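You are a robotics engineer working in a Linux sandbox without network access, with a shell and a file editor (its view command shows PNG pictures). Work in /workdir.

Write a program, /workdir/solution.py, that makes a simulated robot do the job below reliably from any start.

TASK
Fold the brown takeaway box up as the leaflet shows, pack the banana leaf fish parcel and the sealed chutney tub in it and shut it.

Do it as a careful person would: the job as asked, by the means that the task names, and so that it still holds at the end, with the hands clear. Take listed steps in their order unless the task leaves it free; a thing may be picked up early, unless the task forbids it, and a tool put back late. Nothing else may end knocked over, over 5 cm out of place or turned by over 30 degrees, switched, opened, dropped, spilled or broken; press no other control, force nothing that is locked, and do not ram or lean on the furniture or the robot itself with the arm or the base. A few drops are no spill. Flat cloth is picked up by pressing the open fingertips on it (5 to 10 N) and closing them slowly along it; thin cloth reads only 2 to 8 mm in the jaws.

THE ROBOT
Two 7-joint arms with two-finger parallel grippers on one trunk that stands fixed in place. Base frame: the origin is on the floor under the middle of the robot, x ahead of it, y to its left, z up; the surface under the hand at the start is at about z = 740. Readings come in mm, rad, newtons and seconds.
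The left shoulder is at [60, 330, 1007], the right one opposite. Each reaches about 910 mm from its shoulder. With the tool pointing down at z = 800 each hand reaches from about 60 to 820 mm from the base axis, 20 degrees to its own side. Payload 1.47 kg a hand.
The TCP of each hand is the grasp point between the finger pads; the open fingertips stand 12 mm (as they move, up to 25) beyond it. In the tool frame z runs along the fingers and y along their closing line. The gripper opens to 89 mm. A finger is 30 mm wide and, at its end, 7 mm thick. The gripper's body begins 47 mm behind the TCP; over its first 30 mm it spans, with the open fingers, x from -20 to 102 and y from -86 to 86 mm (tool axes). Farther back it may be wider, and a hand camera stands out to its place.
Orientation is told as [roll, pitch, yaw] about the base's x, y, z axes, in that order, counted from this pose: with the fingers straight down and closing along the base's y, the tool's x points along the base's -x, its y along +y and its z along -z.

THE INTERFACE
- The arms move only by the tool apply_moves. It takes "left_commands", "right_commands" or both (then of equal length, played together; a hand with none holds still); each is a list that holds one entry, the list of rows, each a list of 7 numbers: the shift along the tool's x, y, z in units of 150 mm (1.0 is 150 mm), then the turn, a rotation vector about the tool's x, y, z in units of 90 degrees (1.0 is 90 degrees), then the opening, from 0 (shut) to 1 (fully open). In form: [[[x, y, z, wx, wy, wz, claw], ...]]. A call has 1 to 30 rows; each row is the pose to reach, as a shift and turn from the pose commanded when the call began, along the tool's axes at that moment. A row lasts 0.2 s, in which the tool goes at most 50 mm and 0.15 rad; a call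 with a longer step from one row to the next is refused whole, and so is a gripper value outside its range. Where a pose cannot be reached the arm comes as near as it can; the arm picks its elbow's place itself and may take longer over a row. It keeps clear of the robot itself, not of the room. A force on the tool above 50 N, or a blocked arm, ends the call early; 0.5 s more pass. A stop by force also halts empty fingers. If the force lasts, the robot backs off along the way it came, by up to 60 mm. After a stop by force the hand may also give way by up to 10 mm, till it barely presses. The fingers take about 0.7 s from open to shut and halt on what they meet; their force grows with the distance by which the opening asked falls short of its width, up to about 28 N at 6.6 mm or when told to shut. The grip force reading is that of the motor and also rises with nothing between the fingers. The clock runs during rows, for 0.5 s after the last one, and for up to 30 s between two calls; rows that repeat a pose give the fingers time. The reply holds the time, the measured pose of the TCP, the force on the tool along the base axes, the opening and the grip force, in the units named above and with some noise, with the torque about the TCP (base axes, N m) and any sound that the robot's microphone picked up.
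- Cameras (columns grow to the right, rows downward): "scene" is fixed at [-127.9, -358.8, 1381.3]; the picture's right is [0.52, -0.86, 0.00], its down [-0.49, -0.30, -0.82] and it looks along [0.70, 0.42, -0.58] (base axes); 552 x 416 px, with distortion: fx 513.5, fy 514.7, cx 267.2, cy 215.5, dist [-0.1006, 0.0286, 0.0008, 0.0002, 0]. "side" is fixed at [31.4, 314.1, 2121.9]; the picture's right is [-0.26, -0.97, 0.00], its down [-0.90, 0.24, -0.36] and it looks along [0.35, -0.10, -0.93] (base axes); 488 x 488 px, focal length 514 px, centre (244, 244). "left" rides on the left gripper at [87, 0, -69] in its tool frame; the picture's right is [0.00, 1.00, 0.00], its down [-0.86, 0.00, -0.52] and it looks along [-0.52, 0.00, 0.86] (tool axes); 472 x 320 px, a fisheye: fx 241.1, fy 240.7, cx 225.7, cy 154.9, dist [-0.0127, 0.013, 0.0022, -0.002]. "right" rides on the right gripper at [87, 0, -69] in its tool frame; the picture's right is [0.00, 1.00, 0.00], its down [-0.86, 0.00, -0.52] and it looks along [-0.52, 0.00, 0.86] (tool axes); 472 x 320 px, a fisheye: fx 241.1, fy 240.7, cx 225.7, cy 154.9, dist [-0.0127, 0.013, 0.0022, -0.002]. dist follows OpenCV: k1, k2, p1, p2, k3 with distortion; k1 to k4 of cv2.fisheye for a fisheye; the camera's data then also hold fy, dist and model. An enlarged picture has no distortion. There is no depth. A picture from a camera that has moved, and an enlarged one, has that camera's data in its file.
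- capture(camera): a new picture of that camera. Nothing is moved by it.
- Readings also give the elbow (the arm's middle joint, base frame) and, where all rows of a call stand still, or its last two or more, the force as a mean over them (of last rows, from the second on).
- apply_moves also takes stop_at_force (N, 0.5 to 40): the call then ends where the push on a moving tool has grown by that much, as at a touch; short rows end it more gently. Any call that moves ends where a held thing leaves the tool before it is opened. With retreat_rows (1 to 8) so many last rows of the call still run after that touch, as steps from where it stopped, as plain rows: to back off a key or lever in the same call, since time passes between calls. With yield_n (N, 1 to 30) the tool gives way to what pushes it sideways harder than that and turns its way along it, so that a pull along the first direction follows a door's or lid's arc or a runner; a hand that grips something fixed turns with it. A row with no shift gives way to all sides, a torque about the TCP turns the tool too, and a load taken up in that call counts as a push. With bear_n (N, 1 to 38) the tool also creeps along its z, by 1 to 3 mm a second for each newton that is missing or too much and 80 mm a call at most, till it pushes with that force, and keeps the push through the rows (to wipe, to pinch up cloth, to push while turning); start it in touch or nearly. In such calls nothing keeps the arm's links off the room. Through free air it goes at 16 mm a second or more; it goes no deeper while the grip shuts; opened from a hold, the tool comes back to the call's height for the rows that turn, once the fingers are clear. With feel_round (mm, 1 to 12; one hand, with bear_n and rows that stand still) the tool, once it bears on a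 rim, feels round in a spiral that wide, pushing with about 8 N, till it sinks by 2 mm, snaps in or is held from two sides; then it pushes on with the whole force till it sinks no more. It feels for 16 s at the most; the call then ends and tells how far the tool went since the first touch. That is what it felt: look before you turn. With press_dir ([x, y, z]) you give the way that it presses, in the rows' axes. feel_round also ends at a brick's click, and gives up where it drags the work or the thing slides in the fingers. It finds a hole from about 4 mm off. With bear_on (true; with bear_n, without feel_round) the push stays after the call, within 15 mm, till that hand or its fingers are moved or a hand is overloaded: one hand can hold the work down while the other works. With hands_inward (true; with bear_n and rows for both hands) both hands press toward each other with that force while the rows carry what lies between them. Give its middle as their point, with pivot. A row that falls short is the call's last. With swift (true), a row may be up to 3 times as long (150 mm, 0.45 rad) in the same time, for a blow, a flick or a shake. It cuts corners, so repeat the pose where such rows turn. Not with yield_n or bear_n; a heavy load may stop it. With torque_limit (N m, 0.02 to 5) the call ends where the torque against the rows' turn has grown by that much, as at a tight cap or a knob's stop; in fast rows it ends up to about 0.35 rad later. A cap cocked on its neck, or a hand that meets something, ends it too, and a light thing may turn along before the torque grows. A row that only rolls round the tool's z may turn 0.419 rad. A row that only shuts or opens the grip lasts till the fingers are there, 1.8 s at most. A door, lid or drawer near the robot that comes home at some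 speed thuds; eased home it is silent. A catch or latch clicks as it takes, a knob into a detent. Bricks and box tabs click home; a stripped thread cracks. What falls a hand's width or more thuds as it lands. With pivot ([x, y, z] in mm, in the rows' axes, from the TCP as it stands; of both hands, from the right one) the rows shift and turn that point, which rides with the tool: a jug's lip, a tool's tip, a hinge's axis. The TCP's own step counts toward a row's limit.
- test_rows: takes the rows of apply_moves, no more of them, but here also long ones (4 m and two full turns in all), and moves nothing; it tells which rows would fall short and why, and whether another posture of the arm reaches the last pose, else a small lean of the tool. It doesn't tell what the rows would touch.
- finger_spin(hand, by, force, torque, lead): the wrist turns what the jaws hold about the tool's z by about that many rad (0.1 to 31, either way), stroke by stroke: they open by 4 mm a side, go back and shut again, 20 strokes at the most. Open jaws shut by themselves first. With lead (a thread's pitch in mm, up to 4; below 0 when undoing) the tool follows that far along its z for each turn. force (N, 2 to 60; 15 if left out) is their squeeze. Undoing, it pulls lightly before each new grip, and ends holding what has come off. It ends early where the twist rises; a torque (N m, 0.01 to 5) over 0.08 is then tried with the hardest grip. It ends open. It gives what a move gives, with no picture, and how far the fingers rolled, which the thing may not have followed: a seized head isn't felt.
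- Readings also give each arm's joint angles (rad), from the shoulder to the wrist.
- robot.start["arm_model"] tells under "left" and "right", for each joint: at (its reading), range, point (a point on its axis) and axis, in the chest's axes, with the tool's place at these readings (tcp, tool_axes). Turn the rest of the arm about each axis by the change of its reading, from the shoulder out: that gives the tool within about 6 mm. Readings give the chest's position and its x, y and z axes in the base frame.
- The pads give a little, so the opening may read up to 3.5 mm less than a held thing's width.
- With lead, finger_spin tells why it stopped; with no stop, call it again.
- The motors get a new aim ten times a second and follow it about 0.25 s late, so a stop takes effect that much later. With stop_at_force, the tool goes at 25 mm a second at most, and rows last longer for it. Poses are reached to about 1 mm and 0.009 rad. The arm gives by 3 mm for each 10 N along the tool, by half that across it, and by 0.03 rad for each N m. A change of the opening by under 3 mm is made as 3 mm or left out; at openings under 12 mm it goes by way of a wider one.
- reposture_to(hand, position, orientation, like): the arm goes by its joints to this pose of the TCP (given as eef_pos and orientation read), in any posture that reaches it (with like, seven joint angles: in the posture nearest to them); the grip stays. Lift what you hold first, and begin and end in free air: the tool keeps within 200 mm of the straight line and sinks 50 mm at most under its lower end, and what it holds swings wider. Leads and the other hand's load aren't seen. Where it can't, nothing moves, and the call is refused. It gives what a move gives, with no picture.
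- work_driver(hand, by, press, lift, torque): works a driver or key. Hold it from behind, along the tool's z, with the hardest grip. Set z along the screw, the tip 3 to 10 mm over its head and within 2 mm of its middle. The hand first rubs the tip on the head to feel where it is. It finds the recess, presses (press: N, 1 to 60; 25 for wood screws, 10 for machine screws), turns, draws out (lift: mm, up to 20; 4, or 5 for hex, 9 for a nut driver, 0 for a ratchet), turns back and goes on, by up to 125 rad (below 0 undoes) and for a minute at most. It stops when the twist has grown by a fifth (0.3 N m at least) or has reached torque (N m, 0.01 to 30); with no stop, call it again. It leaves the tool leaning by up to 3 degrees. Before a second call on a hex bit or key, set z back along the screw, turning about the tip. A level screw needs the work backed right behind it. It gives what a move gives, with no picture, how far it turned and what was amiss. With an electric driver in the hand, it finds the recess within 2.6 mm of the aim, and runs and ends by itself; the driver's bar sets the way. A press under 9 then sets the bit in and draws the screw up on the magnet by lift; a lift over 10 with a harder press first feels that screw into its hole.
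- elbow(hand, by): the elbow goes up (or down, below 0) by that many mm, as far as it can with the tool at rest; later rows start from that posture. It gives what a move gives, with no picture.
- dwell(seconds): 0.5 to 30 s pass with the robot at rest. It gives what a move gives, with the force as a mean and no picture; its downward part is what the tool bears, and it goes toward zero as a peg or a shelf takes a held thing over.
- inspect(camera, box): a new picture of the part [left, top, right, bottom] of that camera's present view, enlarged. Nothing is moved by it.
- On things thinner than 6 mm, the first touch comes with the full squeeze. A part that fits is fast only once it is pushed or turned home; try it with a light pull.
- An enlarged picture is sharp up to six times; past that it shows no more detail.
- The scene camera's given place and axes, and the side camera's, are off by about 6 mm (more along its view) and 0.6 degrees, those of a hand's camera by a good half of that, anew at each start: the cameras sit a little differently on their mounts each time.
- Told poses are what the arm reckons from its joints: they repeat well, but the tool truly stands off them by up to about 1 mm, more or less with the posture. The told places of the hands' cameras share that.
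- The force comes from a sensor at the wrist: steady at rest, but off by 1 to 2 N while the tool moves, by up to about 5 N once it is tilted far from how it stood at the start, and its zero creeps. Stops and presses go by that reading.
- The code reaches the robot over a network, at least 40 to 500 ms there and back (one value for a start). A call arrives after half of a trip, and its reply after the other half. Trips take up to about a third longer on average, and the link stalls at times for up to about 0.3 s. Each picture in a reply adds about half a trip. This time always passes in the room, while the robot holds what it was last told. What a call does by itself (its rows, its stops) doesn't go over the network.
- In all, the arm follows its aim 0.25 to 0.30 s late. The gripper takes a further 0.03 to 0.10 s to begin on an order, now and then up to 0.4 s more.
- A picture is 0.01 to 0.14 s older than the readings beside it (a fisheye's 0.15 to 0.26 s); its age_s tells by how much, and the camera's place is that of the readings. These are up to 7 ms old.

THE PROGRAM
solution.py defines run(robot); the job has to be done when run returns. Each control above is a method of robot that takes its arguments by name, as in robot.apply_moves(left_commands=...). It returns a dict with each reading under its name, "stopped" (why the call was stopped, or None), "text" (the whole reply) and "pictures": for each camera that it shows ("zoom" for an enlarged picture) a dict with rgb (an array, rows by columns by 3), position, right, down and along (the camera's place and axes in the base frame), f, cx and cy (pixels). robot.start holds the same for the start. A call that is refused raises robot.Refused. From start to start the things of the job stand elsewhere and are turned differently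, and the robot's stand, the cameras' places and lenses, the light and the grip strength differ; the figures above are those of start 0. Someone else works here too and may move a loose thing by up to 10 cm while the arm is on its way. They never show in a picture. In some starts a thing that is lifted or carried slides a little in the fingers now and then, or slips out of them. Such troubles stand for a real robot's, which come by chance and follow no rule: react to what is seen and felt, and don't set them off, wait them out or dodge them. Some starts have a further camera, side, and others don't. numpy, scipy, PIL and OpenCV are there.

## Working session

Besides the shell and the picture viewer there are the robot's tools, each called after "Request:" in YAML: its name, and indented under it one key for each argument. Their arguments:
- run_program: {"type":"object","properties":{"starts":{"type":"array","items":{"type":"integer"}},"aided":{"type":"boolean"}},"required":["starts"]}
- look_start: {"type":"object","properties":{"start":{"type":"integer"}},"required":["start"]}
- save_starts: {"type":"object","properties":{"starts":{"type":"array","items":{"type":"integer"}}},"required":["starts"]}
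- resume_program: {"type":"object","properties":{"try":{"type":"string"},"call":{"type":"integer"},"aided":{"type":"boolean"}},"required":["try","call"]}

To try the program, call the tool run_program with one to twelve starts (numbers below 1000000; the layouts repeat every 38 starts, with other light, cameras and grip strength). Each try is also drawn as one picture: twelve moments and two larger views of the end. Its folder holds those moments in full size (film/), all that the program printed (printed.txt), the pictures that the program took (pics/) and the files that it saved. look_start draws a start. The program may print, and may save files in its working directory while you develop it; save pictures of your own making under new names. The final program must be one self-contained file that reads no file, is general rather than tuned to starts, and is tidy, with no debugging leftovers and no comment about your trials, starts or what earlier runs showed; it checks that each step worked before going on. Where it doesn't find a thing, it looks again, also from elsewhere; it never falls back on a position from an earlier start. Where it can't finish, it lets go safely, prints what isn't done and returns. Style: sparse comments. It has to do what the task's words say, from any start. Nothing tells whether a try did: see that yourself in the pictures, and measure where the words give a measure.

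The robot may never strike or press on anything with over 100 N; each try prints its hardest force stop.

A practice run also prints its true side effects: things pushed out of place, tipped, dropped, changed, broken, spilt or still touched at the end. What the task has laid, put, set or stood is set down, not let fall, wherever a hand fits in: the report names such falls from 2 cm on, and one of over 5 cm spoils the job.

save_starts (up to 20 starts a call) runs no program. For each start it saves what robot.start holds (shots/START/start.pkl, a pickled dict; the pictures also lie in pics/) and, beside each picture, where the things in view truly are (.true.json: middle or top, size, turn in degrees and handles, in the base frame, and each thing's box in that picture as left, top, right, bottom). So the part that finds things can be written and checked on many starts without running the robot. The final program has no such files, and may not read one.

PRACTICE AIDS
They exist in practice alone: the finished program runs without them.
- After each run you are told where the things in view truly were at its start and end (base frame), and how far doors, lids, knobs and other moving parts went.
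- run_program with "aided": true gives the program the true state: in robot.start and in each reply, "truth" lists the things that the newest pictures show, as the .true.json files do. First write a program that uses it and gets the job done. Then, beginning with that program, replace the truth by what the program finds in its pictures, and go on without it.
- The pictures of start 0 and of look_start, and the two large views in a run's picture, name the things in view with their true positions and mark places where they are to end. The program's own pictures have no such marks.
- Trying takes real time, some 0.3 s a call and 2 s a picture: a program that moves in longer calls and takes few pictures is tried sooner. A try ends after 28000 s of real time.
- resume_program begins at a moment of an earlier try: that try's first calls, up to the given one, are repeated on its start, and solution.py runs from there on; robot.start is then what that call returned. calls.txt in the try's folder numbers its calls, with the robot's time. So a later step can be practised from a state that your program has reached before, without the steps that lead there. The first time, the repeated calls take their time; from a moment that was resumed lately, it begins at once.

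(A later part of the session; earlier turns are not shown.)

View /tmp/a.png

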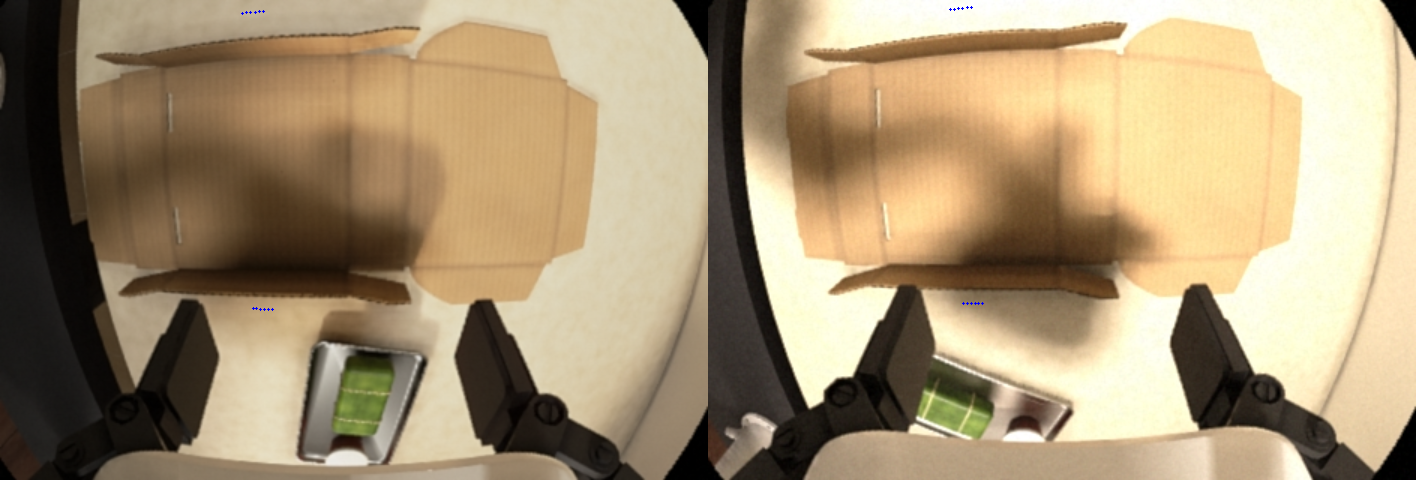

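```bash
cd /workdir; ls; wc -l src/*.py; cat src/mk.sh; cat src/core.py
```

```text
dev
geo.py
mont.py
pics
runs
shots
solution.py
src
start0
  262 src/core.py
  141 src/main.py
  113 src/plan.py
   41 src/room.py
  427 src/steps.py
   22 src/tv.py
  267 src/vision.py
   16 src/x_items.py
  112 src/x_log.py
   14 src/x_survey.py
 1415 total
#!/bin/bash
cd /workdir/src; ./build.sh core.py vision.py room.py plan.py steps.py main.py "$@"; cd /tmp; python3 -c "exec(open('/workdir/solution.py').read())"
"""Folds the takeaway box, packs the parcel and the tub, and shuts it.

Box frame: origin under the middle of the base, X to the right, Y toward the lid.
Lengths are in mm, angles in degrees. A hand's heading is 0 with its camera toward -Y.
"""
from collections import namedtuple
from contextlib import suppress
from functools import partial
from itertools import product

import cv2
import numpy as np
from scipy import ndimage
from scipy.optimize import least_squares
from scipy.spatial.transform import Rotation

norm, interp = np.linalg.norm, np.interp

TABLE = 740.0
DOWN = np.diag([-1.0, 1.0, -1.0])
SIDE = {'left': 1, 'right': -1}
OTHER = {'left': 'right', 'right': 'left'}
JAWS = 88.8
JOINT_GIVE = np.array([0.61, 1.07, 1.46, 1.09, 3.57, 2.0, 0.0]) * 1e-6
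TOOL_GIVE = np.diag([0.25, 0.25, 0.296])


class Failed(Exception):
    pass


class OutOfReach(Failed):
    pass


def vec(*v):
    return np.array(v, float)


def sin(a):
    return np.sin(np.radians(a))


def cos(a):
    return np.cos(np.radians(a))


def bearing(v):
    return np.degrees(np.arctan2(v[..., 1], v[..., 0]))


def wrap(a):
    return (a + 180) % 360 - 180


def rot(v):
    return Rotation.from_rotvec(v).as_matrix()


def rot_x(a):
    return rot([np.radians(a), 0, 0])


def rot_z(a):
    return rot([0, 0, np.radians(a)])


def rotvec(R):
    return Rotation.from_matrix(R).as_rotvec()


def shoulder(hand):
    return vec(60, 330 * SIDE[hand])


def tip_length(width):
    """How far the fingertips stand beyond the TCP at this opening."""
    return np.sqrt(55 ** 2 - (35.465 - (JAWS - width) / 2) ** 2) - 30.04


def wrist_angle(hand, xy, yaw):
    """Roll of a downward tool from where its camera faces the shoulder; it can't pass 0."""
    return (yaw - bearing(xy - shoulder(hand))) % 360


class Frame:
    """A pose on the table."""

    def __init__(self, x, y, yaw):
        self.pose = vec(x, y, yaw)
        self.origin, self.yaw, self.R = vec(x, y, TABLE), yaw, rot_z(yaw)

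    def world(self, points):
        return self.origin + np.asarray(points, float) @ self.R.T

    def local(self, points):
        return (points - self.origin) @ self.R

    def tip(self, x, y, z, heading, width=0, tilt=0):
        """The waypoint that puts the middle of the fingertips at this point."""
        R = self.R @ rot_x(tilt) @ rot_z(90 + heading) @ DOWN
        return self.world((x, y, z)) - R[:, 2] * tip_length(width), R, width


class Arm:
    def __init__(self, model, chest):
        self.q0 = np.array(model['at'])
        self.points = np.array(model['point']) + chest
        self.axes = np.array(model['axis']) / norm(model['axis'], axis=1)[:, None]
        self.p = np.array(model['tcp']) + chest
        self.R = Rotation.from_matrix(np.array(model['tool_axes']).T).as_matrix()

    def forward(self, q):
        R, t, points, axes = np.eye(3), np.zeros(3), [], []
        for point, axis, angle in zip(self.points, self.axes, q - self.q0):
            points.append(R @ point + t)
            axes.append(R @ axis)
            Q = rot(axes[-1] * angle)
            R, t = Q @ R, Q @ (t - points[-1]) + points[-1]
        p = R @ self.p + t
        return p, R @ self.R, np.hstack([np.cross(axes, p - points), axes]).T

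    def inverse(self, p, R, q):
        """Joint angles with the elbow up and a little outward, clear of the other arm."""
        free = [0, 1, 3, 4, 5, 6]
        for _ in range(80):
            q[2] = np.clip(q[1] / 2, 0, 0.35)
            p1, R1, J = self.forward(q)
            error = np.r_[(p - p1) / 300, rotvec(R @ R1.T)]
            J = J[:, free] / vec(300, 300, 300, 1, 1, 1)[:, None]
            step = np.linalg.solve(J.T @ J + 1e-3 * np.eye(6), J.T @ error)
            q[free] += step / max(1, np.abs(step).max() / 0.3)
        q[6] = np.radians(wrap(np.degrees(q[6])))
        return q


class Rig:
    """Plays waypoints (position, rotation, opening) and keeps the latest readings."""

    def __init__(self, robot):
        self.robot, self.last, self.aim, self.clicks = robot, robot.start, {}, 0
        chest = np.array(robot.start['chest position'])
        self.arms = {h: Arm(robot.start['arm_model'][h], chest) for h in SIDE}
        for hand in SIDE:
            self.aim[hand] = (*self.pose(hand), min(JAWS, self.width(hand)))

    def note(self, reply):
        self.last = reply
        self.clicks += reply['text'].count('click')

    def pose(self, hand):
        R = Rotation.from_euler('xyz', self.last[hand + '_orientation']).as_matrix()
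        return np.array(self.last[hand + '_eef_pos']), R @ DOWN

    def force(self, hand):
        return np.array(self.last[hand + '_ft_force'])

    def width(self, hand):
        return self.last[hand + '_width']

    def fingertip(self, hand):
        p, R = self.pose(hand)
        return p + R[:, 2] * tip_length(self.width(hand))

    def give(self, hand):
        """Deflection of the fingertip per newton on it."""
        _, R, J = self.arms[hand].forward(np.array(self.last[hand + '_joint angles']))
        J = J[:3] + np.cross(J[3:].T, R[:, 2] * tip_length(0)).T
        return (J * JOINT_GIVE) @ J.T + R @ TOOL_GIVE @ R.T

    def sync(self, hand):
        p, R = self.pose(hand)
        if norm(self.force(hand)) > 4:
            p = p - self.give(hand) @ self.force(hand)
        self.aim[hand] = (p, R, self.aim[hand][2])

    def wait(self, seconds):
        self.note(self.robot.dwell(seconds=seconds))

    def rows(self, paths, step, turn):
        """Cuts paths of equal length into rows, so that the hands reach waypoints together."""
        rows, now = [], [self.aim[hand] for hand in paths]
        for goal in zip(*paths.values()):
            legs = [(p, q - p, R, rotvec(R.T @ Q), width)
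                    for (p, R, _), (q, Q, width) in zip(now, goal)]
            n = int(max(max(norm(d) / step, norm(w) / turn) for _, d, _, w, _ in legs) - 1e-9) + 1
            rows += [[(p + d * k, R @ rot(w * k), width) for p, d, R, w, width in legs]
                     for k in np.arange(1, n + 1) / n]
            now = goal
        return rows

    def play(self, paths, step=40, turn=0.14, **options):
        """Moves the hands together; returns why the robot stopped, if it did."""
        rows = self.rows(paths, step, turn)
        for i in range(0, len(rows), 30):
            commands = {}
            for hand, part in zip(paths, zip(*rows[i:i + 30])):
                p, R, _ = self.aim[hand]
                commands[hand + '_commands'] = [[
                    np.r_[R.T @ (q - p) / 150, rotvec(R.T @ Q) / (np.pi / 2), w / JAWS].tolist()
                    for q, Q, w in part]]
                self.aim[hand] = part[-1]
            self.note(self.robot.apply_moves(**commands, **options))
            short = 'out of reach' in self.last['text']
            for hand in SIDE:
                astray = norm(self.aim[hand][0] - self.pose(hand)[0]) > 2.5
                if self.last['stopped'] or (short and hand in paths) or (
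                        astray and norm(self.force(hand)) < 2):
                    self.sync(hand)
            if short:
                raise OutOfReach('an arm could not follow its path')
            if self.last['stopped']:
                return self.last['stopped']
        return None

    def move(self, hand, waypoints, **options):
        self.move_both({hand: waypoints}, **options)

    def move_both(self, paths, **options):
        stopped = self.play(paths, **options)
        if stopped:
            raise Failed(stopped)

    def raised(self, hand, by, width=None):
        p, R, now = self.aim[hand]
        return p + vec(0, 0, by), R, now if width is None else width

    def route(self, hand, goal, clear=0):
        """Waypoints up, across and down to the goal, rolling the way the wrist allows."""
        p, R, width = self.aim[hand]
        q, Q, end_width = goal
        a, b = (wrist_angle(hand, s[:2], bearing((S @ DOWN)[:, 0])) for s, S in ((p, R), (q, Q)))
        path = []
        for k in np.linspace(0, 1, 5):
            x, y, z = p + (q - p) * k
            out = vec(x, y) - shoulder(hand)
            wrist = norm(out - 250 * {0: R, 1: Q}.get(k, DOWN)[:2, 2])
            ceiling = TABLE + interp(wrist, [500, 610, 660, 700], [450, 320, 220, 120])
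            z = max(z, min(ceiling, max(p[2], q[2], TABLE + clear + tip_length(0))))
            upright = rot_z(a + (b - a) * k + bearing(out)) @ DOWN
            path.append((vec(x, y, z), {0: R, 1: Q}.get(k, upright), end_width if k else width))
        return path + [goal, goal]

    def travel(self, hand, goal):
        self.move(hand, self.route(hand, goal), step=48)

    def elbow_out(self, hand):
        """How far the elbow stands outside the line from the shoulder to the hand."""
        x, y = self.aim[hand][0][:2] - shoulder(hand)
        elbow = self.last[hand + '_elbow'][:2] - shoulder(hand)
        return SIDE[hand] * elbow @ (-y, x) / np.hypot(x, y)

    def posture(self, hand, goal):
        p, R, _ = goal
        swing = -SIDE[hand] * np.radians(bearing(p[:2] - shoulder(hand)))
        like = self.arms[hand].inverse(p, R, vec(swing, 0.2, 0, 2, 0, 0.8, 0))
        self.note(self.robot.reposture_to(
            hand=hand, position=p.tolist(), like=like.tolist(),
            orientation=Rotation.from_matrix(R @ DOWN).as_euler('xyz').tolist()))
        self.sync(hand)
```

```bash
cd /workdir; cat src/vision.py src/room.py
```

```text
CARD = 2.9
RIM = -79.6


def shape(done):
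    """The box's footprint after these folds, and its straight edges with their heights."""
    halves, edges = [], []
    for name, sign in (('right', 1), ('left', -1)):
        if 'front wall' in done:
            half = [(0, -88), (100.5, -88), (100.5, 88)]
            lines = [(0, RIM, 88, RIM, 53), (100.5, -70, 100.5, 70, 51)]
        elif 'front roll' in done:
            half, lines = [(0, -120), (100.5, -120), (100.5, 88)], []
        else:
            half = [(0, -192), (95, -192), (95, -142)]
            lines = [(0, -192.2, 30, -192.2, CARD), (95, -187, 95, -150, CARD)]
            if name + ' side' in done:
                half += [(101, -141), (101, 141)]
            else:
                half += [(149, -142), (149, 141)]
                lines += [(149, -76, 149, 76, CARD)]
        if 'lid' in done:
            half += [(0, 88)]
            lines = [lines[1], (88, 88, 0, 88, 53)]
        elif 'back wall' in done:
            half += [(100, 270), (0, 270)]
        else:
            if name + ' wing' in done:
                half += [(96, 143), (96, 299)]
            else:
                half += [(95, 143), (110, 151), (127, 173), (136, 189), (136, 277), (94, 293)]
                lines += [(136, 194, 136, 272, CARD), (131, 279, 100, 291, CARD)]
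            if 'flap' in done:
                half += [(85, 322), (0, 322)]
            else:
                half += [(89, 300), (78, 342), (0, 342)]
                lines += [(87.3, 305, 79, 337, CARD), (72, 341.8, 0, 341.8, CARD)]
        halves.append(vec(*half)[::sign] * (sign, 1))
        edges += [(*(vec(sign * a, b, 0), vec(sign * c, d, 0))[::sign], z)
                  for a, b, c, d, z in lines]
    return np.vstack(halves), edges


class Grid:
    """A raster of the table top."""

    def __init__(self, cell, x=(100, 1100), y=(-650, 700)):
        self.cell, self.corner = cell, vec(x[0], y[0])
        self.x, self.y = np.meshgrid(np.arange(*x, cell), np.arange(*y, cell), indexing='ij')

    def points(self, height=0):
        return np.dstack([self.x, self.y, np.full(self.x.shape, TABLE + height)])

    def index(self, xy):
        return (np.asarray(xy)[..., :2] - self.corner) / self.cell

    def fill(self, polygon):
        mask = np.zeros(self.x.shape, np.uint8)
        cv2.fillPoly(mask, [np.int32(self.index(polygon)[:, ::-1] * 16)], 1, shift=4)
        return mask > 0

    def distance(self, mask):
        """Signed distance to the mask, below zero inside it."""
        return self.cell * (ndimage.distance_transform_edt(~mask)
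                            - ndimage.distance_transform_edt(mask))

    def read(self, image, xy):
        return ndimage.map_coordinates(image, np.moveaxis(self.index(xy), -1, 0), order=1,
                                       mode='nearest')


class Shot:
    """A hand camera's picture. fix is the camera's shift and turn on its mount."""

    def __init__(self, picture, tool, width, fix):
        self.camera, self.fix = picture, fix
        self.position = np.array(picture['position'])
        self.axes = np.array([picture[k] for k in ('right', 'down', 'along')]).T
        smooth = cv2.GaussianBlur(picture['rgb'].astype(np.float32), (0, 0), 0.7)
        red, green, blue = np.moveaxis(np.log(smooth + 4), 2, 0)
        self.clear = self.unhidden(tool, width)
        light, warmth = (red + green + blue) / 3, red - blue
        # Colours are logarithms, counted from the table top: the most of what is bright and pale.
        table = self.clear & (light > np.percentile(light[self.clear], 90) - 0.35)
        table &= warmth < np.percentile(warmth[table], 20) + 0.17
        self.light, self.warmth, self.green = (
            c - np.median(c[table]) for c in (light, warmth, green - red))

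    def unhidden(self, tool, width):
        mask = np.zeros(self.camera['rgb'].shape[:2], np.uint8)
        end = tip_length(width)
        blocks = [((-17, 17), (width / 2 - 2, width / 2 + 14), (end - 46, end + 1)),
                  ((-14, 14), (width / 4 + 8, width / 2 + 26), (-60, end - 40)),
                  ((-22, 22), (-55, 55), (-66, -46))]
        for block in blocks:
            cloud = np.stack(np.meshgrid(*(np.linspace(*r, 5) for r in block)), -1).reshape(-1, 3)
            for side in (-1, 1):
                pixels = self.project(tool[0] + (cloud * (1, side, 1)) @ tool[1].T)
                cv2.fillConvexPoly(mask, cv2.convexHull(np.int32(pixels)), 1)
        v, u = np.indices(mask.shape)
        c = self.camera
        return (mask == 0) & (np.hypot(u - c['cx'], v - c['cy']) < c['f'])

    def project(self, points, fix=None):
        c, fix = self.camera, self.fix if fix is None else fix
        d = ((points - self.position) @ self.axes - fix[:3]) @ rot(np.radians(fix[3:]))
        across = norm(d[..., :2], axis=-1) + 1e-9
        t = np.minimum(np.arctan2(across, d[..., 2]), 1.4)
        t = t * np.polyval([*c['dist'][::-1], 1], t * t)
        return d[..., :2] * (t / across)[..., None] * (c['f'], c['fy']) + (c['cx'], c['cy'])

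    @staticmethod
    def read(image, pixels):
        return ndimage.map_coordinates(np.float32(image), np.moveaxis(pixels, -1, 0)[::-1], order=1)

    def plan(self, grid, height=0):
        """The picture laid on a level plane: where it shows that, then light, warmth and green."""
        pixels = self.project(grid.points(height))
        seen = self.read(self.clear, pixels) > 0.99
        return seen, *(self.read(c, pixels) for c in (self.light, self.warmth, self.green))


def rough_pose(shots, footprint):
    """Slides the footprint over what is card brown; returns the best frame and its match."""
    grid = Grid(8)
    brown = count = 0
    for shot in shots:
        seen, light, warmth, _ = shot.plan(grid)
        card = (warmth > 0.18) & (warmth < 0.7)
        seen &= light > -0.9
        brown, count = brown + seen * np.where(card, 1.0, -1.0), count + seen
    brown = np.float32(brown / np.maximum(count, 1))
    patch, best = Grid(8, (-400, 401), (-400, 401)), (-np.inf, None)
    for yaw in range(-180, 180, 4):
        inside = patch.fill(footprint @ rot_z(yaw)[:2, :2].T)
        kernel = np.float32(2.0 * inside - ndimage.binary_dilation(inside, iterations=4))
        score = cv2.filter2D(brown, -1, kernel, borderType=cv2.BORDER_CONSTANT)
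        score /= np.abs(kernel).sum()
        i = np.unravel_index(score.argmax(), score.shape)
        if score[i] > best[0]:
            best = score[i], Frame(grid.x[i], grid.y[i], yaw)
    return best[::-1]


def edge_matches(shot, frame, edges, reach):
    """For points on the edges, where the picture goes over from card to table.

    The front wall may overhang the table, so it is found by its top against its dim inner face.
    """
    points, along = [], []
    for a, b, z in edges:
        d = (b - a) / norm(b - a)
        outside = a[1] != RIM and (frame.local(shot.position) - a) @ (d[1], -d[0], 0) > 0
        run = np.linspace(a, b, int(norm(b - a) / 5) + 2) + (0, 0, 0 if outside else z)
        points += list(run)
        along += [d] * len(run)
    points, along = np.array(points), np.array(along)
    pixels = shot.project(frame.world(points))
    tangent = shot.project(frame.world(points + along)) - pixels
    normal = tangent[:, ::-1] * (-1, 1) / norm(tangent, axis=1)[:, None]
    offsets = np.arange(-reach - 4, reach + 4.1, 0.5)
    line = pixels[:, None] + offsets[:, None] * normal[:, None]
    warmth, light = shot.read(shot.warmth, line), shot.read(shot.light, line)
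    rim = points[:, 1] == RIM
    fall = -ndimage.gaussian_filter1d(np.where(rim[:, None], -light, warmth), 2, axis=1, order=1)
    card = ndimage.minimum_filter1d(warmth, 9, axis=1) > 0.15
    fall[rim] *= card[rim]
    i, k = np.arange(len(line)), fall[:, 8:-8].argmax(axis=1) + 8
    before, peak, after = (fall[i, k + j] for j in (-1, 0, 1))
    shift = np.clip((after - before) / np.maximum(4 * peak - 2 * (before + after), 1e-6), -1, 1)
    found = pixels + (offsets[k] + shift / 2)[:, None] * normal
    step = warmth[i, k - 7] - warmth[i, k + 7]
    visible = shot.read(shot.clear, line).min(axis=1) > 0.99
    gain = light[i, k + 6] - light[i, k - 6]
    good = visible & np.where(rim, card[i, k] & (gain > 0.1),
                              (step > 0.16) & (step < 0.7) & (gain > -0.4))
    return points[good], found[good], normal[good], along[good, :2]


def fit_pose(shots, frame, edges, calibrate=False):
    """Fits the edges to the pictures, and with calibrate the camera's fix too.

    Returns the frame and the number of edge points that pin its weakest direction.
    """
    x = np.r_[frame.pose, shots[0].fix][:9 if calibrate else 3]
    for reach in (16, 8, 4, 3):
        matches = [edge_matches(s, Frame(*x[:3]), edges, reach) for s in shots]
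        ways = np.vstack([m[3] for m in matches])
        if len(ways) < 20:
            return frame, 0

        def misses(x):
            pose, fix = Frame(*x[:3]), x[3:] if calibrate else None
            return np.concatenate([((s.project(pose.world(p), fix) - found) * n).sum(axis=1)
                                   for s, (p, found, n, _) in zip(shots, matches)])

        x = least_squares(lambda x: np.r_[misses(x), x[3:6] / 4, x[6:] / 0.4], x,
                          loss='cauchy', f_scale=reach / 4).x
        if calibrate:
            for shot in shots:
                shot.fix = x[3:]
    ways = ways[np.abs(misses(x)) < 1.2]
    return Frame(*x[:3]), np.linalg.eigvalsh(ways.T @ ways)[0]


def leaf_green(light, warmth, green):
    return (2 * green + warmth > interp(light, [-2.6, -1.5], [0.8, 0.2])) & (green > 0.04)


def find_parcel(shots, grid):
    """A frame on the green block with X along its width, or None."""
    for shot in shots:
        seen, *colours = shot.plan(grid, 28)
        leaf = ndimage.binary_opening(seen & leaf_green(*colours))
        leaf = grid.distance(grid.distance(leaf) < 7) < -7
        labels, count = ndimage.label(ndimage.binary_opening(leaf, iterations=3))
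        if not count:
            continue
        leaf = labels == np.bincount(labels[labels > 0]).argmax()
        centre, size, angle = cv2.minAreaRect(np.float32(np.c_[grid.x[leaf], grid.y[leaf]]))
        if not (80 < max(size) < 140 and 30 < min(size) < 80):
            continue
        angle += 90 * (size[0] > size[1])
        # Seen aslant, the sides and their mirror image widen the block toward the camera.
        centre = vec(*centre)
        for way, extra in ((angle, min(size) - 52), (angle + 90, max(size) - 100)):
            way = vec(cos(way), sin(way))
            slant = np.clip((centre - shot.position[:2]) @ way / 50, -1, 1)
            centre += way * slant * max(extra, 0) / 2
        return Frame(*centre, angle)
    return None


def roundness(shot, grid):
    """How much each spot looks like the middle of the tub's plain, pale, round lid."""
    seen, light, warmth, green = shot.plan(grid, 33)
    gx, gy = (ndimage.gaussian_filter([light, 2 * green], (0, 1, 1), order=order) / grid.cell
              for order in ((0, 1, 0), (0, 0, 1)))
    xx, yy, xy = ((a * b).sum(axis=0) for a, b in ((gx, gx), (gy, gy), (gx, gy)))
    scale = seen / (xx + yy + 0.006 ** 2)
    patch = Grid(grid.cell, (-32, 33), (-32, 33))
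    radius = np.hypot(patch.x, patch.y) + 1e-6
    nx, ny = patch.x / radius, patch.y / radius
    ring, disc = np.exp(-((radius - 25.5) / 2) ** 2), radius < 17

    def mean(image, weight, factor=1):
        return cv2.filter2D(np.float32(image), -1, np.float32(weight * factor / weight.sum()),
                            borderType=cv2.BORDER_CONSTANT)

    score = (mean(xx * scale, ring, nx * nx - ny * ny / 2) + mean(xy * scale, ring, 3 * nx * ny)
             + mean(yy * scale, ring, ny * ny - nx * nx / 2))
    plain = seen & (xx + yy < 0.04 ** 2) & (warmth < 0.22) & (light > -1.3)
    return score * mean(plain, disc) ** 2


def find_tub(shots, grid):
    """A frame on the tub, or None. With several pictures, the best two have to agree."""
    scores = [roundness(shot, grid) for shot in shots]
    if len(scores) > 1:
        scores = np.sort([ndimage.maximum_filter(score, 5) for score in scores], axis=0)[-2:]
    score = ndimage.gaussian_filter(np.mean(scores, axis=0), 0.5)
    i = np.unravel_index(score.argmax(), score.shape)
    # The wider the search, the surer the match has to be.
    least = 0.4 if np.ptp(grid.x) < 100 else 0.63
    return Frame(grid.x[i], grid.y[i], 0) if score[i] > least else None


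class Room:
    """Where the table's near edge is, and how far any spot is from the things around."""

    def __init__(self, shots, frame, footprint):
        grid = self.grid = Grid(4)
        own = grid.distance(grid.fill(spread(frame.pose, footprint))) < 9
        plans = [shot.plan(grid) for shot in shots]
        self.edge = self.near_edge(plans, own)
        votes = count = leaf = 0
        for shot, (seen, *colours) in zip(shots, plans):
            offset = grid.points() - shot.position
            seen = seen & (norm(offset[..., :2], axis=2) < -1.7 * offset[..., 2])
            seen &= grid.x > self.edge + 12
            sharp = ((ndimage.gaussian_gradient_magnitude(shot.light, 1) > 0.035)
                     | (ndimage.gaussian_gradient_magnitude(shot.warmth, 1) > 0.022))
            sharp = (shot.read(sharp, shot.project(grid.points())) > 0.5) & seen & ~own
            votes, count = votes + seen * self.solid(sharp), count + seen
            leaf = leaf + seen * leaf_green(*colours)
        things = (votes >= 0.5 * count) & (grid.x > self.edge + 12) & ~own
        things = ndimage.binary_opening(things, iterations=2)
        leaf = ndimage.binary_opening(things & (leaf >= np.maximum(0.5 * count, 1)), iterations=2)
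        tray = grid.distance(leaf) < 130 if leaf.any() else leaf
        things |= grid.x < 140
        self.any, self.tall = grid.distance(things), grid.distance(things & ~tray & (grid.x > 140))

    def near_edge(self, plans, own):
        table = count = 0
        for seen, light, warmth, _ in plans:
            seen = seen & ~own & (np.abs(self.grid.y) < 400)
            pale = (light > -0.7) & (warmth < 0.2)
            table, count = table + (seen & pale).sum(axis=1), count + seen.sum(axis=1)
        share = (table + 0.5) / (count + 1)
        return self.grid.x[np.cumsum(share[:110] - 0.5).argmin(), 0] + 2

    def solid(self, sharp):
        labels, _ = ndimage.label(sharp, np.ones((3, 3)))
        sharp = sharp & (np.bincount(labels.ravel())[labels] > 12)
        grown = ndimage.binary_fill_holes(self.grid.distance(sharp) < 36)
        return self.grid.distance(grown) < -36
```

```bash
cd /workdir; cat src/plan.py src/main.py
```

```text
REACH = 705
OUTWARD = {'left': -90, 'right': 90}

# What a stage needs: the base's setback from the table's edge, the spots where a hand works
# (hand, X, Y, heading, on the table), and left and right spots with the gap between the arms.
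STAGES = {
    'ears': (60, [(hand, -SIDE[hand] * x, y, OUTWARD[hand], touch) for hand in SIDE
                  for x, y, touch in ((171, 0, True), (142, 95, False), (125, 135, False),
                                      (142, -95, False), (125, -135, False))],
             [((-62, 0), (60, -55), 78), ((-60, -55), (62, 0), 78)]),
    'front': (90, [('right', 15, -216, 0, True), ('right', 20, -200, 90, False),
                   ('left', -35, 100, -90, False)],
              [((-35, 50), (15, -70), 73)]),
    'lid': (20, [('left', -158, 232, -90, True), ('right', 158, 232, 90, True),
                 ('left', -15, 364, 180, True), ('left', -94, 195, 0, False),
                 ('right', 55, -83, 90, False)],
            [((-15, 300), (25, 175), 68)]),
    'pack': (80, [('left', 0, 305, 180, False), ('right', 0, -180, 90, False),
                  ('right', 125, 200, 90, True)],
             [((0, 58), (0, -81), 73)]),
}


def spread(poses, points):
    """Box points in the base frame, for each of many poses."""
    x, y = np.array(points, float).T
    c, s = cos(poses[..., 2:]), sin(poses[..., 2:])
    return np.stack([poses[..., :1] + c * x - s * y, poses[..., 1:2] + s * x + c * y], -1)


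def hand_slack(room, poses, hand, x, y, heading, touch=False):
    """How many mm are to spare around an upright hand at this box point."""
    stalk = vec(sin(heading), -cos(heading))
    tip, camera = np.moveaxis(spread(poses, [(x, y), (x, y) + 95 * stalk]), -2, 0)
    out = norm(tip - shoulder(hand), axis=-1)
    wrist = wrist_angle(hand, tip, poses[..., 2] + 90 + heading)
    slack = [room.grid.read(room.tall, tip) - 60, room.grid.read(room.tall, camera) - 30,
             REACH - out, out - 200, tip[..., 0] - 195, 1.8 * (169 - np.abs(wrist - 180))]
    if touch:
        slack += [room.grid.read(room.any, tip) - 20, tip[..., 0] - room.edge - 12]
    return np.min(slack, axis=0)


def arm_gap(poses, left, right):
    """The gap between the arms seen from above, below zero where they cross."""
    tips = np.moveaxis(spread(poses, [left, right]), -2, 0)
    gaps = []
    for hand, own, other in zip(SIDE, tips, tips[::-1]):
        arm, other = own - shoulder(hand), other - shoulder(hand)
        k = np.clip((arm * other).sum(axis=-1) / (arm * arm).sum(axis=-1), 0, 1)
        crossed = (k < 1) & (SIDE[hand] * wrap(bearing(other) - bearing(arm)) > 0)
        gaps.append(norm(other - k[..., None] * arm, axis=-1) * np.where(crossed, -1, 1))
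    return np.minimum(*gaps)


def outline_slack(room, poses, footprint):
    points = np.vstack([np.linspace(a, b, int(norm(b - a) / 25) + 1, endpoint=False)
                        for a, b in zip(footprint, np.roll(footprint, -1, axis=0))])
    return room.grid.read(room.any, spread(poses, points)).min(axis=-1)


def first_fold(room, frame):
    """How to fold a side where the blank lies: sign, lifter, its Y, the holder's Y and heading."""
    def merit(choice):
        sign, hand, y, off, turn = choice
        pose, hold = frame.pose[None], (-62 * sign, y + off)
        slack = [hand_slack(room, pose, OTHER[hand], *hold, turn - 90 * sign, True)]
        for x in (171, 125, 78):
            slack += [hand_slack(room, pose, hand, sign * x, y, 90 * sign, x > 150),
                      arm_gap(pose, *((sign * x, y), hold)[::SIDE[hand]]) - 100]
        return min(np.min(slack), 30) - 0.1 * abs(y) - 0.3 * abs(off) - 0.1 * abs(turn)

    sign, hand, y, off, turn = max(product((1, -1), SIDE, (0, -30, 30, -60, 60), (0, -40, 40),
                                           (0, -45, 45)), key=merit)
    return sign, hand, y, y + off, turn - 90 * sign


def better_pose(room, frame, footprint, stage):
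    """Where the box should go for this stage, or None if it will do where it is."""
    poses = np.stack(np.meshgrid(np.arange(260, 640, 10.), np.arange(-120, 260, 10.),
                                 np.arange(-114, -65, 4.)), -1).reshape(-1, 3)
    poses = np.vstack([frame.pose, poses])
    setback, spots, pairs = STAGES[stage]
    slack = np.min([outline_slack(room, poses, footprint), poses[:, 0] - room.edge - setback,
                    outline_slack(room, (poses + frame.pose) / 2, footprint) + 35]
                   + [hand_slack(room, poses, *spot) for spot in spots]
                   + [arm_gap(poses, left, right) - gap for left, right, gap in pairs], axis=0)
    merit = (np.minimum(slack, 18) - 0.5 * np.abs(wrap(poses[:, 2] + 90))
             - 0.02 * norm(poses[:, :2] - frame.pose[:2], axis=1) - 0.02 * np.abs(poses[:, 1] - 80))
    return None if merit[0] > merit.max() - 8 else poses[merit.argmax()]


def best_path(room, frame, footprint, goal, grips):
    """The grip and the poses by which to slide the box to the goal, around other things."""
    k = np.linspace(0, 1, 25)[:, None]
    line = frame.pose + k * vec(*(goal - frame.pose)[:2], wrap(goal[2] - frame.yaw))
    waves = sin(180 * k * (1, 2, 3)) / (1, 2, 3)
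    rng, bend = np.random.default_rng(0), np.zeros((3, 3))
    for scale in (1, 1, 0.7, 0.5, 0.3, 0.2, 0.1):
        bends = bend + rng.normal(size=(150, 3, 3)) * (60, 60, 20) * scale
        bends[0] = bend
        paths = line + waves @ bends
        length = norm(np.diff(paths, axis=1) * (1, 1, 3), axis=2).sum(axis=1)
        box = np.minimum(outline_slack(room, paths, footprint), paths[..., 0] - room.edge - 10)
        hands = np.array([hand_slack(room, paths, *grip) for grip in grips])
        cost = (length + (np.maximum(15 - box, 0) ** 2).sum(axis=1)
                + (np.maximum(20 - hands, 0) ** 2).sum(axis=2)
                + vec(*(40 * SIDE[grip[0]] * np.sign(grip[1]) for grip in grips))[:, None])
        grip, best = np.unravel_index(cost.argmin(), cost.shape)
        bend = bends[best]
    return grips[grip], paths[best]


SEARCH = [[(300, -200, 380, 0, 0), (480, -460, 380, 90, 0), (690, -220, 350, 180, 0)],
          [(330, -50, 380, 0, 0), (420, -280, 380, 90, 0), (650, -100, 330, 180, 0)],
          [(330, -400, 380, 0, 0), (560, -520, 330, 90, 0), (690, -380, 350, 180, 0)]]

# How each thing is found and within what reach it is checked, the fingertips' height on it,
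# the opening that holds it gently, and its place in the box: X and the headings that suit.
Thing = namedtuple('Thing', 'find reach height grip x headings')
THINGS = {'parcel': Thing(find_parcel, 100, 9, 45, -36, (0, 180)),
          'tub': Thing(find_tub, 46, 16, 46, 45, (90,))}


def around(point, reach):
    return Grid(2, *((v - reach, v + reach) for v in point[:2]))


class Job(Folder):
    def wrist(self, waypoint):
        return wrist_angle('right', waypoint[0][:2], bearing((waypoint[1] @ DOWN)[:, 0]))

    def grasp(self, name, frame, z, width):
        """The waypoint over a thing, with the camera away from the box and the wrist free."""
        def merit(waypoint):
            outward = waypoint[1][:, 0] @ self.box.R[:, 0]
            return outward - max(0, abs(self.wrist(waypoint) - 180) - 155)

        if name == 'tub':
            frame = Frame(*frame.pose[:2], self.box.yaw + 90)
        return *max((frame.tip(0, 0, z, heading, 52) for heading in (0, 180)), key=merit)[:2], width

    def hover(self, name):
        """Finds the thing, brings the hand over it and makes sure that it is still there."""
        thing = THINGS[name]
        for spots in SEARCH:
            shots = []
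            for spot in spots:
                self.go(right=view(*spot))
                shots.append(self.shot('right'))
            far = thing.find(shots, Grid(2, (self.room.edge + 15, 850), (-620, 320)))
            if far:
                self.go(right=self.grasp(name, far, 75, 80))
                near = thing.find([self.shot('right')], around(far.origin, thing.reach))
                if near and norm(near.origin - far.origin) < 22:
                    return Frame(*(2 * near.pose[:2] + far.pose[:2]) / 3, near.yaw)
        raise Failed('it is not to be seen')

    def pick(self, name):
        thing, frame, rig = THINGS[name], self.hover(name), self.rig
        rig.travel('right', self.grasp(name, frame, 62, 80))
        rig.move('right', [self.grasp(name, frame, thing.height, 80)] * 2, step=3, stop_at_force=5)
        rig.move('right', [rig.raised('right', 0, w) for w in (60, 56, 56, *[thing.grip] * 4)])
        self.load = name
        rig.move('right', [rig.raised('right', z) for z in (2, 6, 13, 22, 31, 38, 42)])
        expect(self.holding(), 'it is not in the jaws')

    def holding(self):
        return self.load and self.rig.last['right_grip_force'] > 3

    def set_down(self):
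        """Lowers the load till it rests, then lets go."""
        p, R, width = self.rig.aim['right']
        for z, step in ((30, 4), (4, 1.25)):
            goal = vec(*p[:2], min(p[2], TABLE + z + tip_length(52))), R, width
            if self.rig.play({'right': [goal]}, step, stop_at_force=3.5):
                break
        self.load = None
        self.rig.move('right', [self.rig.raised('right', z, 66) for z in (0, 0, 0, 10, 80)], step=20)

    def packed(self, name):
        frame = THINGS[name].find(self.shots, around(self.box.origin, 130))
        return frame and (np.abs(self.box.local(frame.origin)[:2]) < (76, 56)).all()

    def pack(self, name):
        thing, rig = THINGS[name], self.rig

        def over(x, y, z):
            return *self.tip(x, y, thing.height + z, heading, 52)[:2], thing.grip

        self.pick(name)
        now = self.wrist(rig.aim['right'])
        heading = min(thing.headings, key=lambda h: abs(self.wrist(self.tip(0, 0, 0, h)) - now))
        # It is carried low, and lifted over the wall at the last.
        low = [over(175, -10, 42)] if self.at('right')[0] > 160 else []
        for goal in [*low, over(175 if low else thing.x, -10, 72), over(thing.x, 5, 72)]:
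            rig.move('right', rig.route('right', goal)[:-1], step=18, turn=0.1)
            expect(self.holding(), 'it slipped out')
        self.set_down()
        self.look()
        expect(self.packed(name), 'it is not in its place')

    def back_off(self):
        """Lets go of whatever is held and lifts both hands, the pinning one last."""
        if self.holding():
            self.set_down()
        self.load = None
        for hand in sorted(SIDE, key=lambda hand: hand == self.holder):
            if hand == self.holder:
                self.unhold()
            width = self.rig.width(hand)
            width = 0 if width < 1 else min(width + 20, JAWS)
            self.rig.play({hand: [self.rig.raised(hand, z, width) for z in (0, 0, 0, 70)]}, 15)

    def attempt(self, name, stage, work):
        for again in range(3):
            try:
                if again or self.box is None:
                    self.look()
                if stage:
                    self.arrange(stage)
                work()
                return True
            except (Failed, self.robot.Refused) as trouble:
                print(f'{name}: {trouble}')
                with suppress(Failed, self.robot.Refused):
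                    self.back_off()
        return False

    def steps(self):
        return [('first side', None, self.first_side),
                ('second side', 'ears', self.second_side),
                ('left ears', 'ears', lambda: self.ears('left')),
                ('right ears', 'ears', lambda: self.ears('right')),
                ('front roll', 'front', self.roll_front),
                ('front wall', 'front', self.front_wall),
                ('flap', 'lid', self.flap),
                ('left wing', 'lid', lambda: self.wing('left')),
                ('right wing', 'lid', lambda: self.wing('right')),
                ('back wall', 'lid', self.back_wall),
                ('parcel', 'pack', lambda: self.pack('parcel')),
                ('tub', 'pack', lambda: self.pack('tub')),
                ('lid', None, self.lid)]


def run(robot):
    job = Job(robot)
    steps = job.steps()
    while steps and job.attempt(*steps[0]):
        steps.pop(0)
    with suppress(Failed, robot.Refused):
        job.go()
    if steps:
        print('Not done:', ', '.join(name for name, *_ in steps))
```

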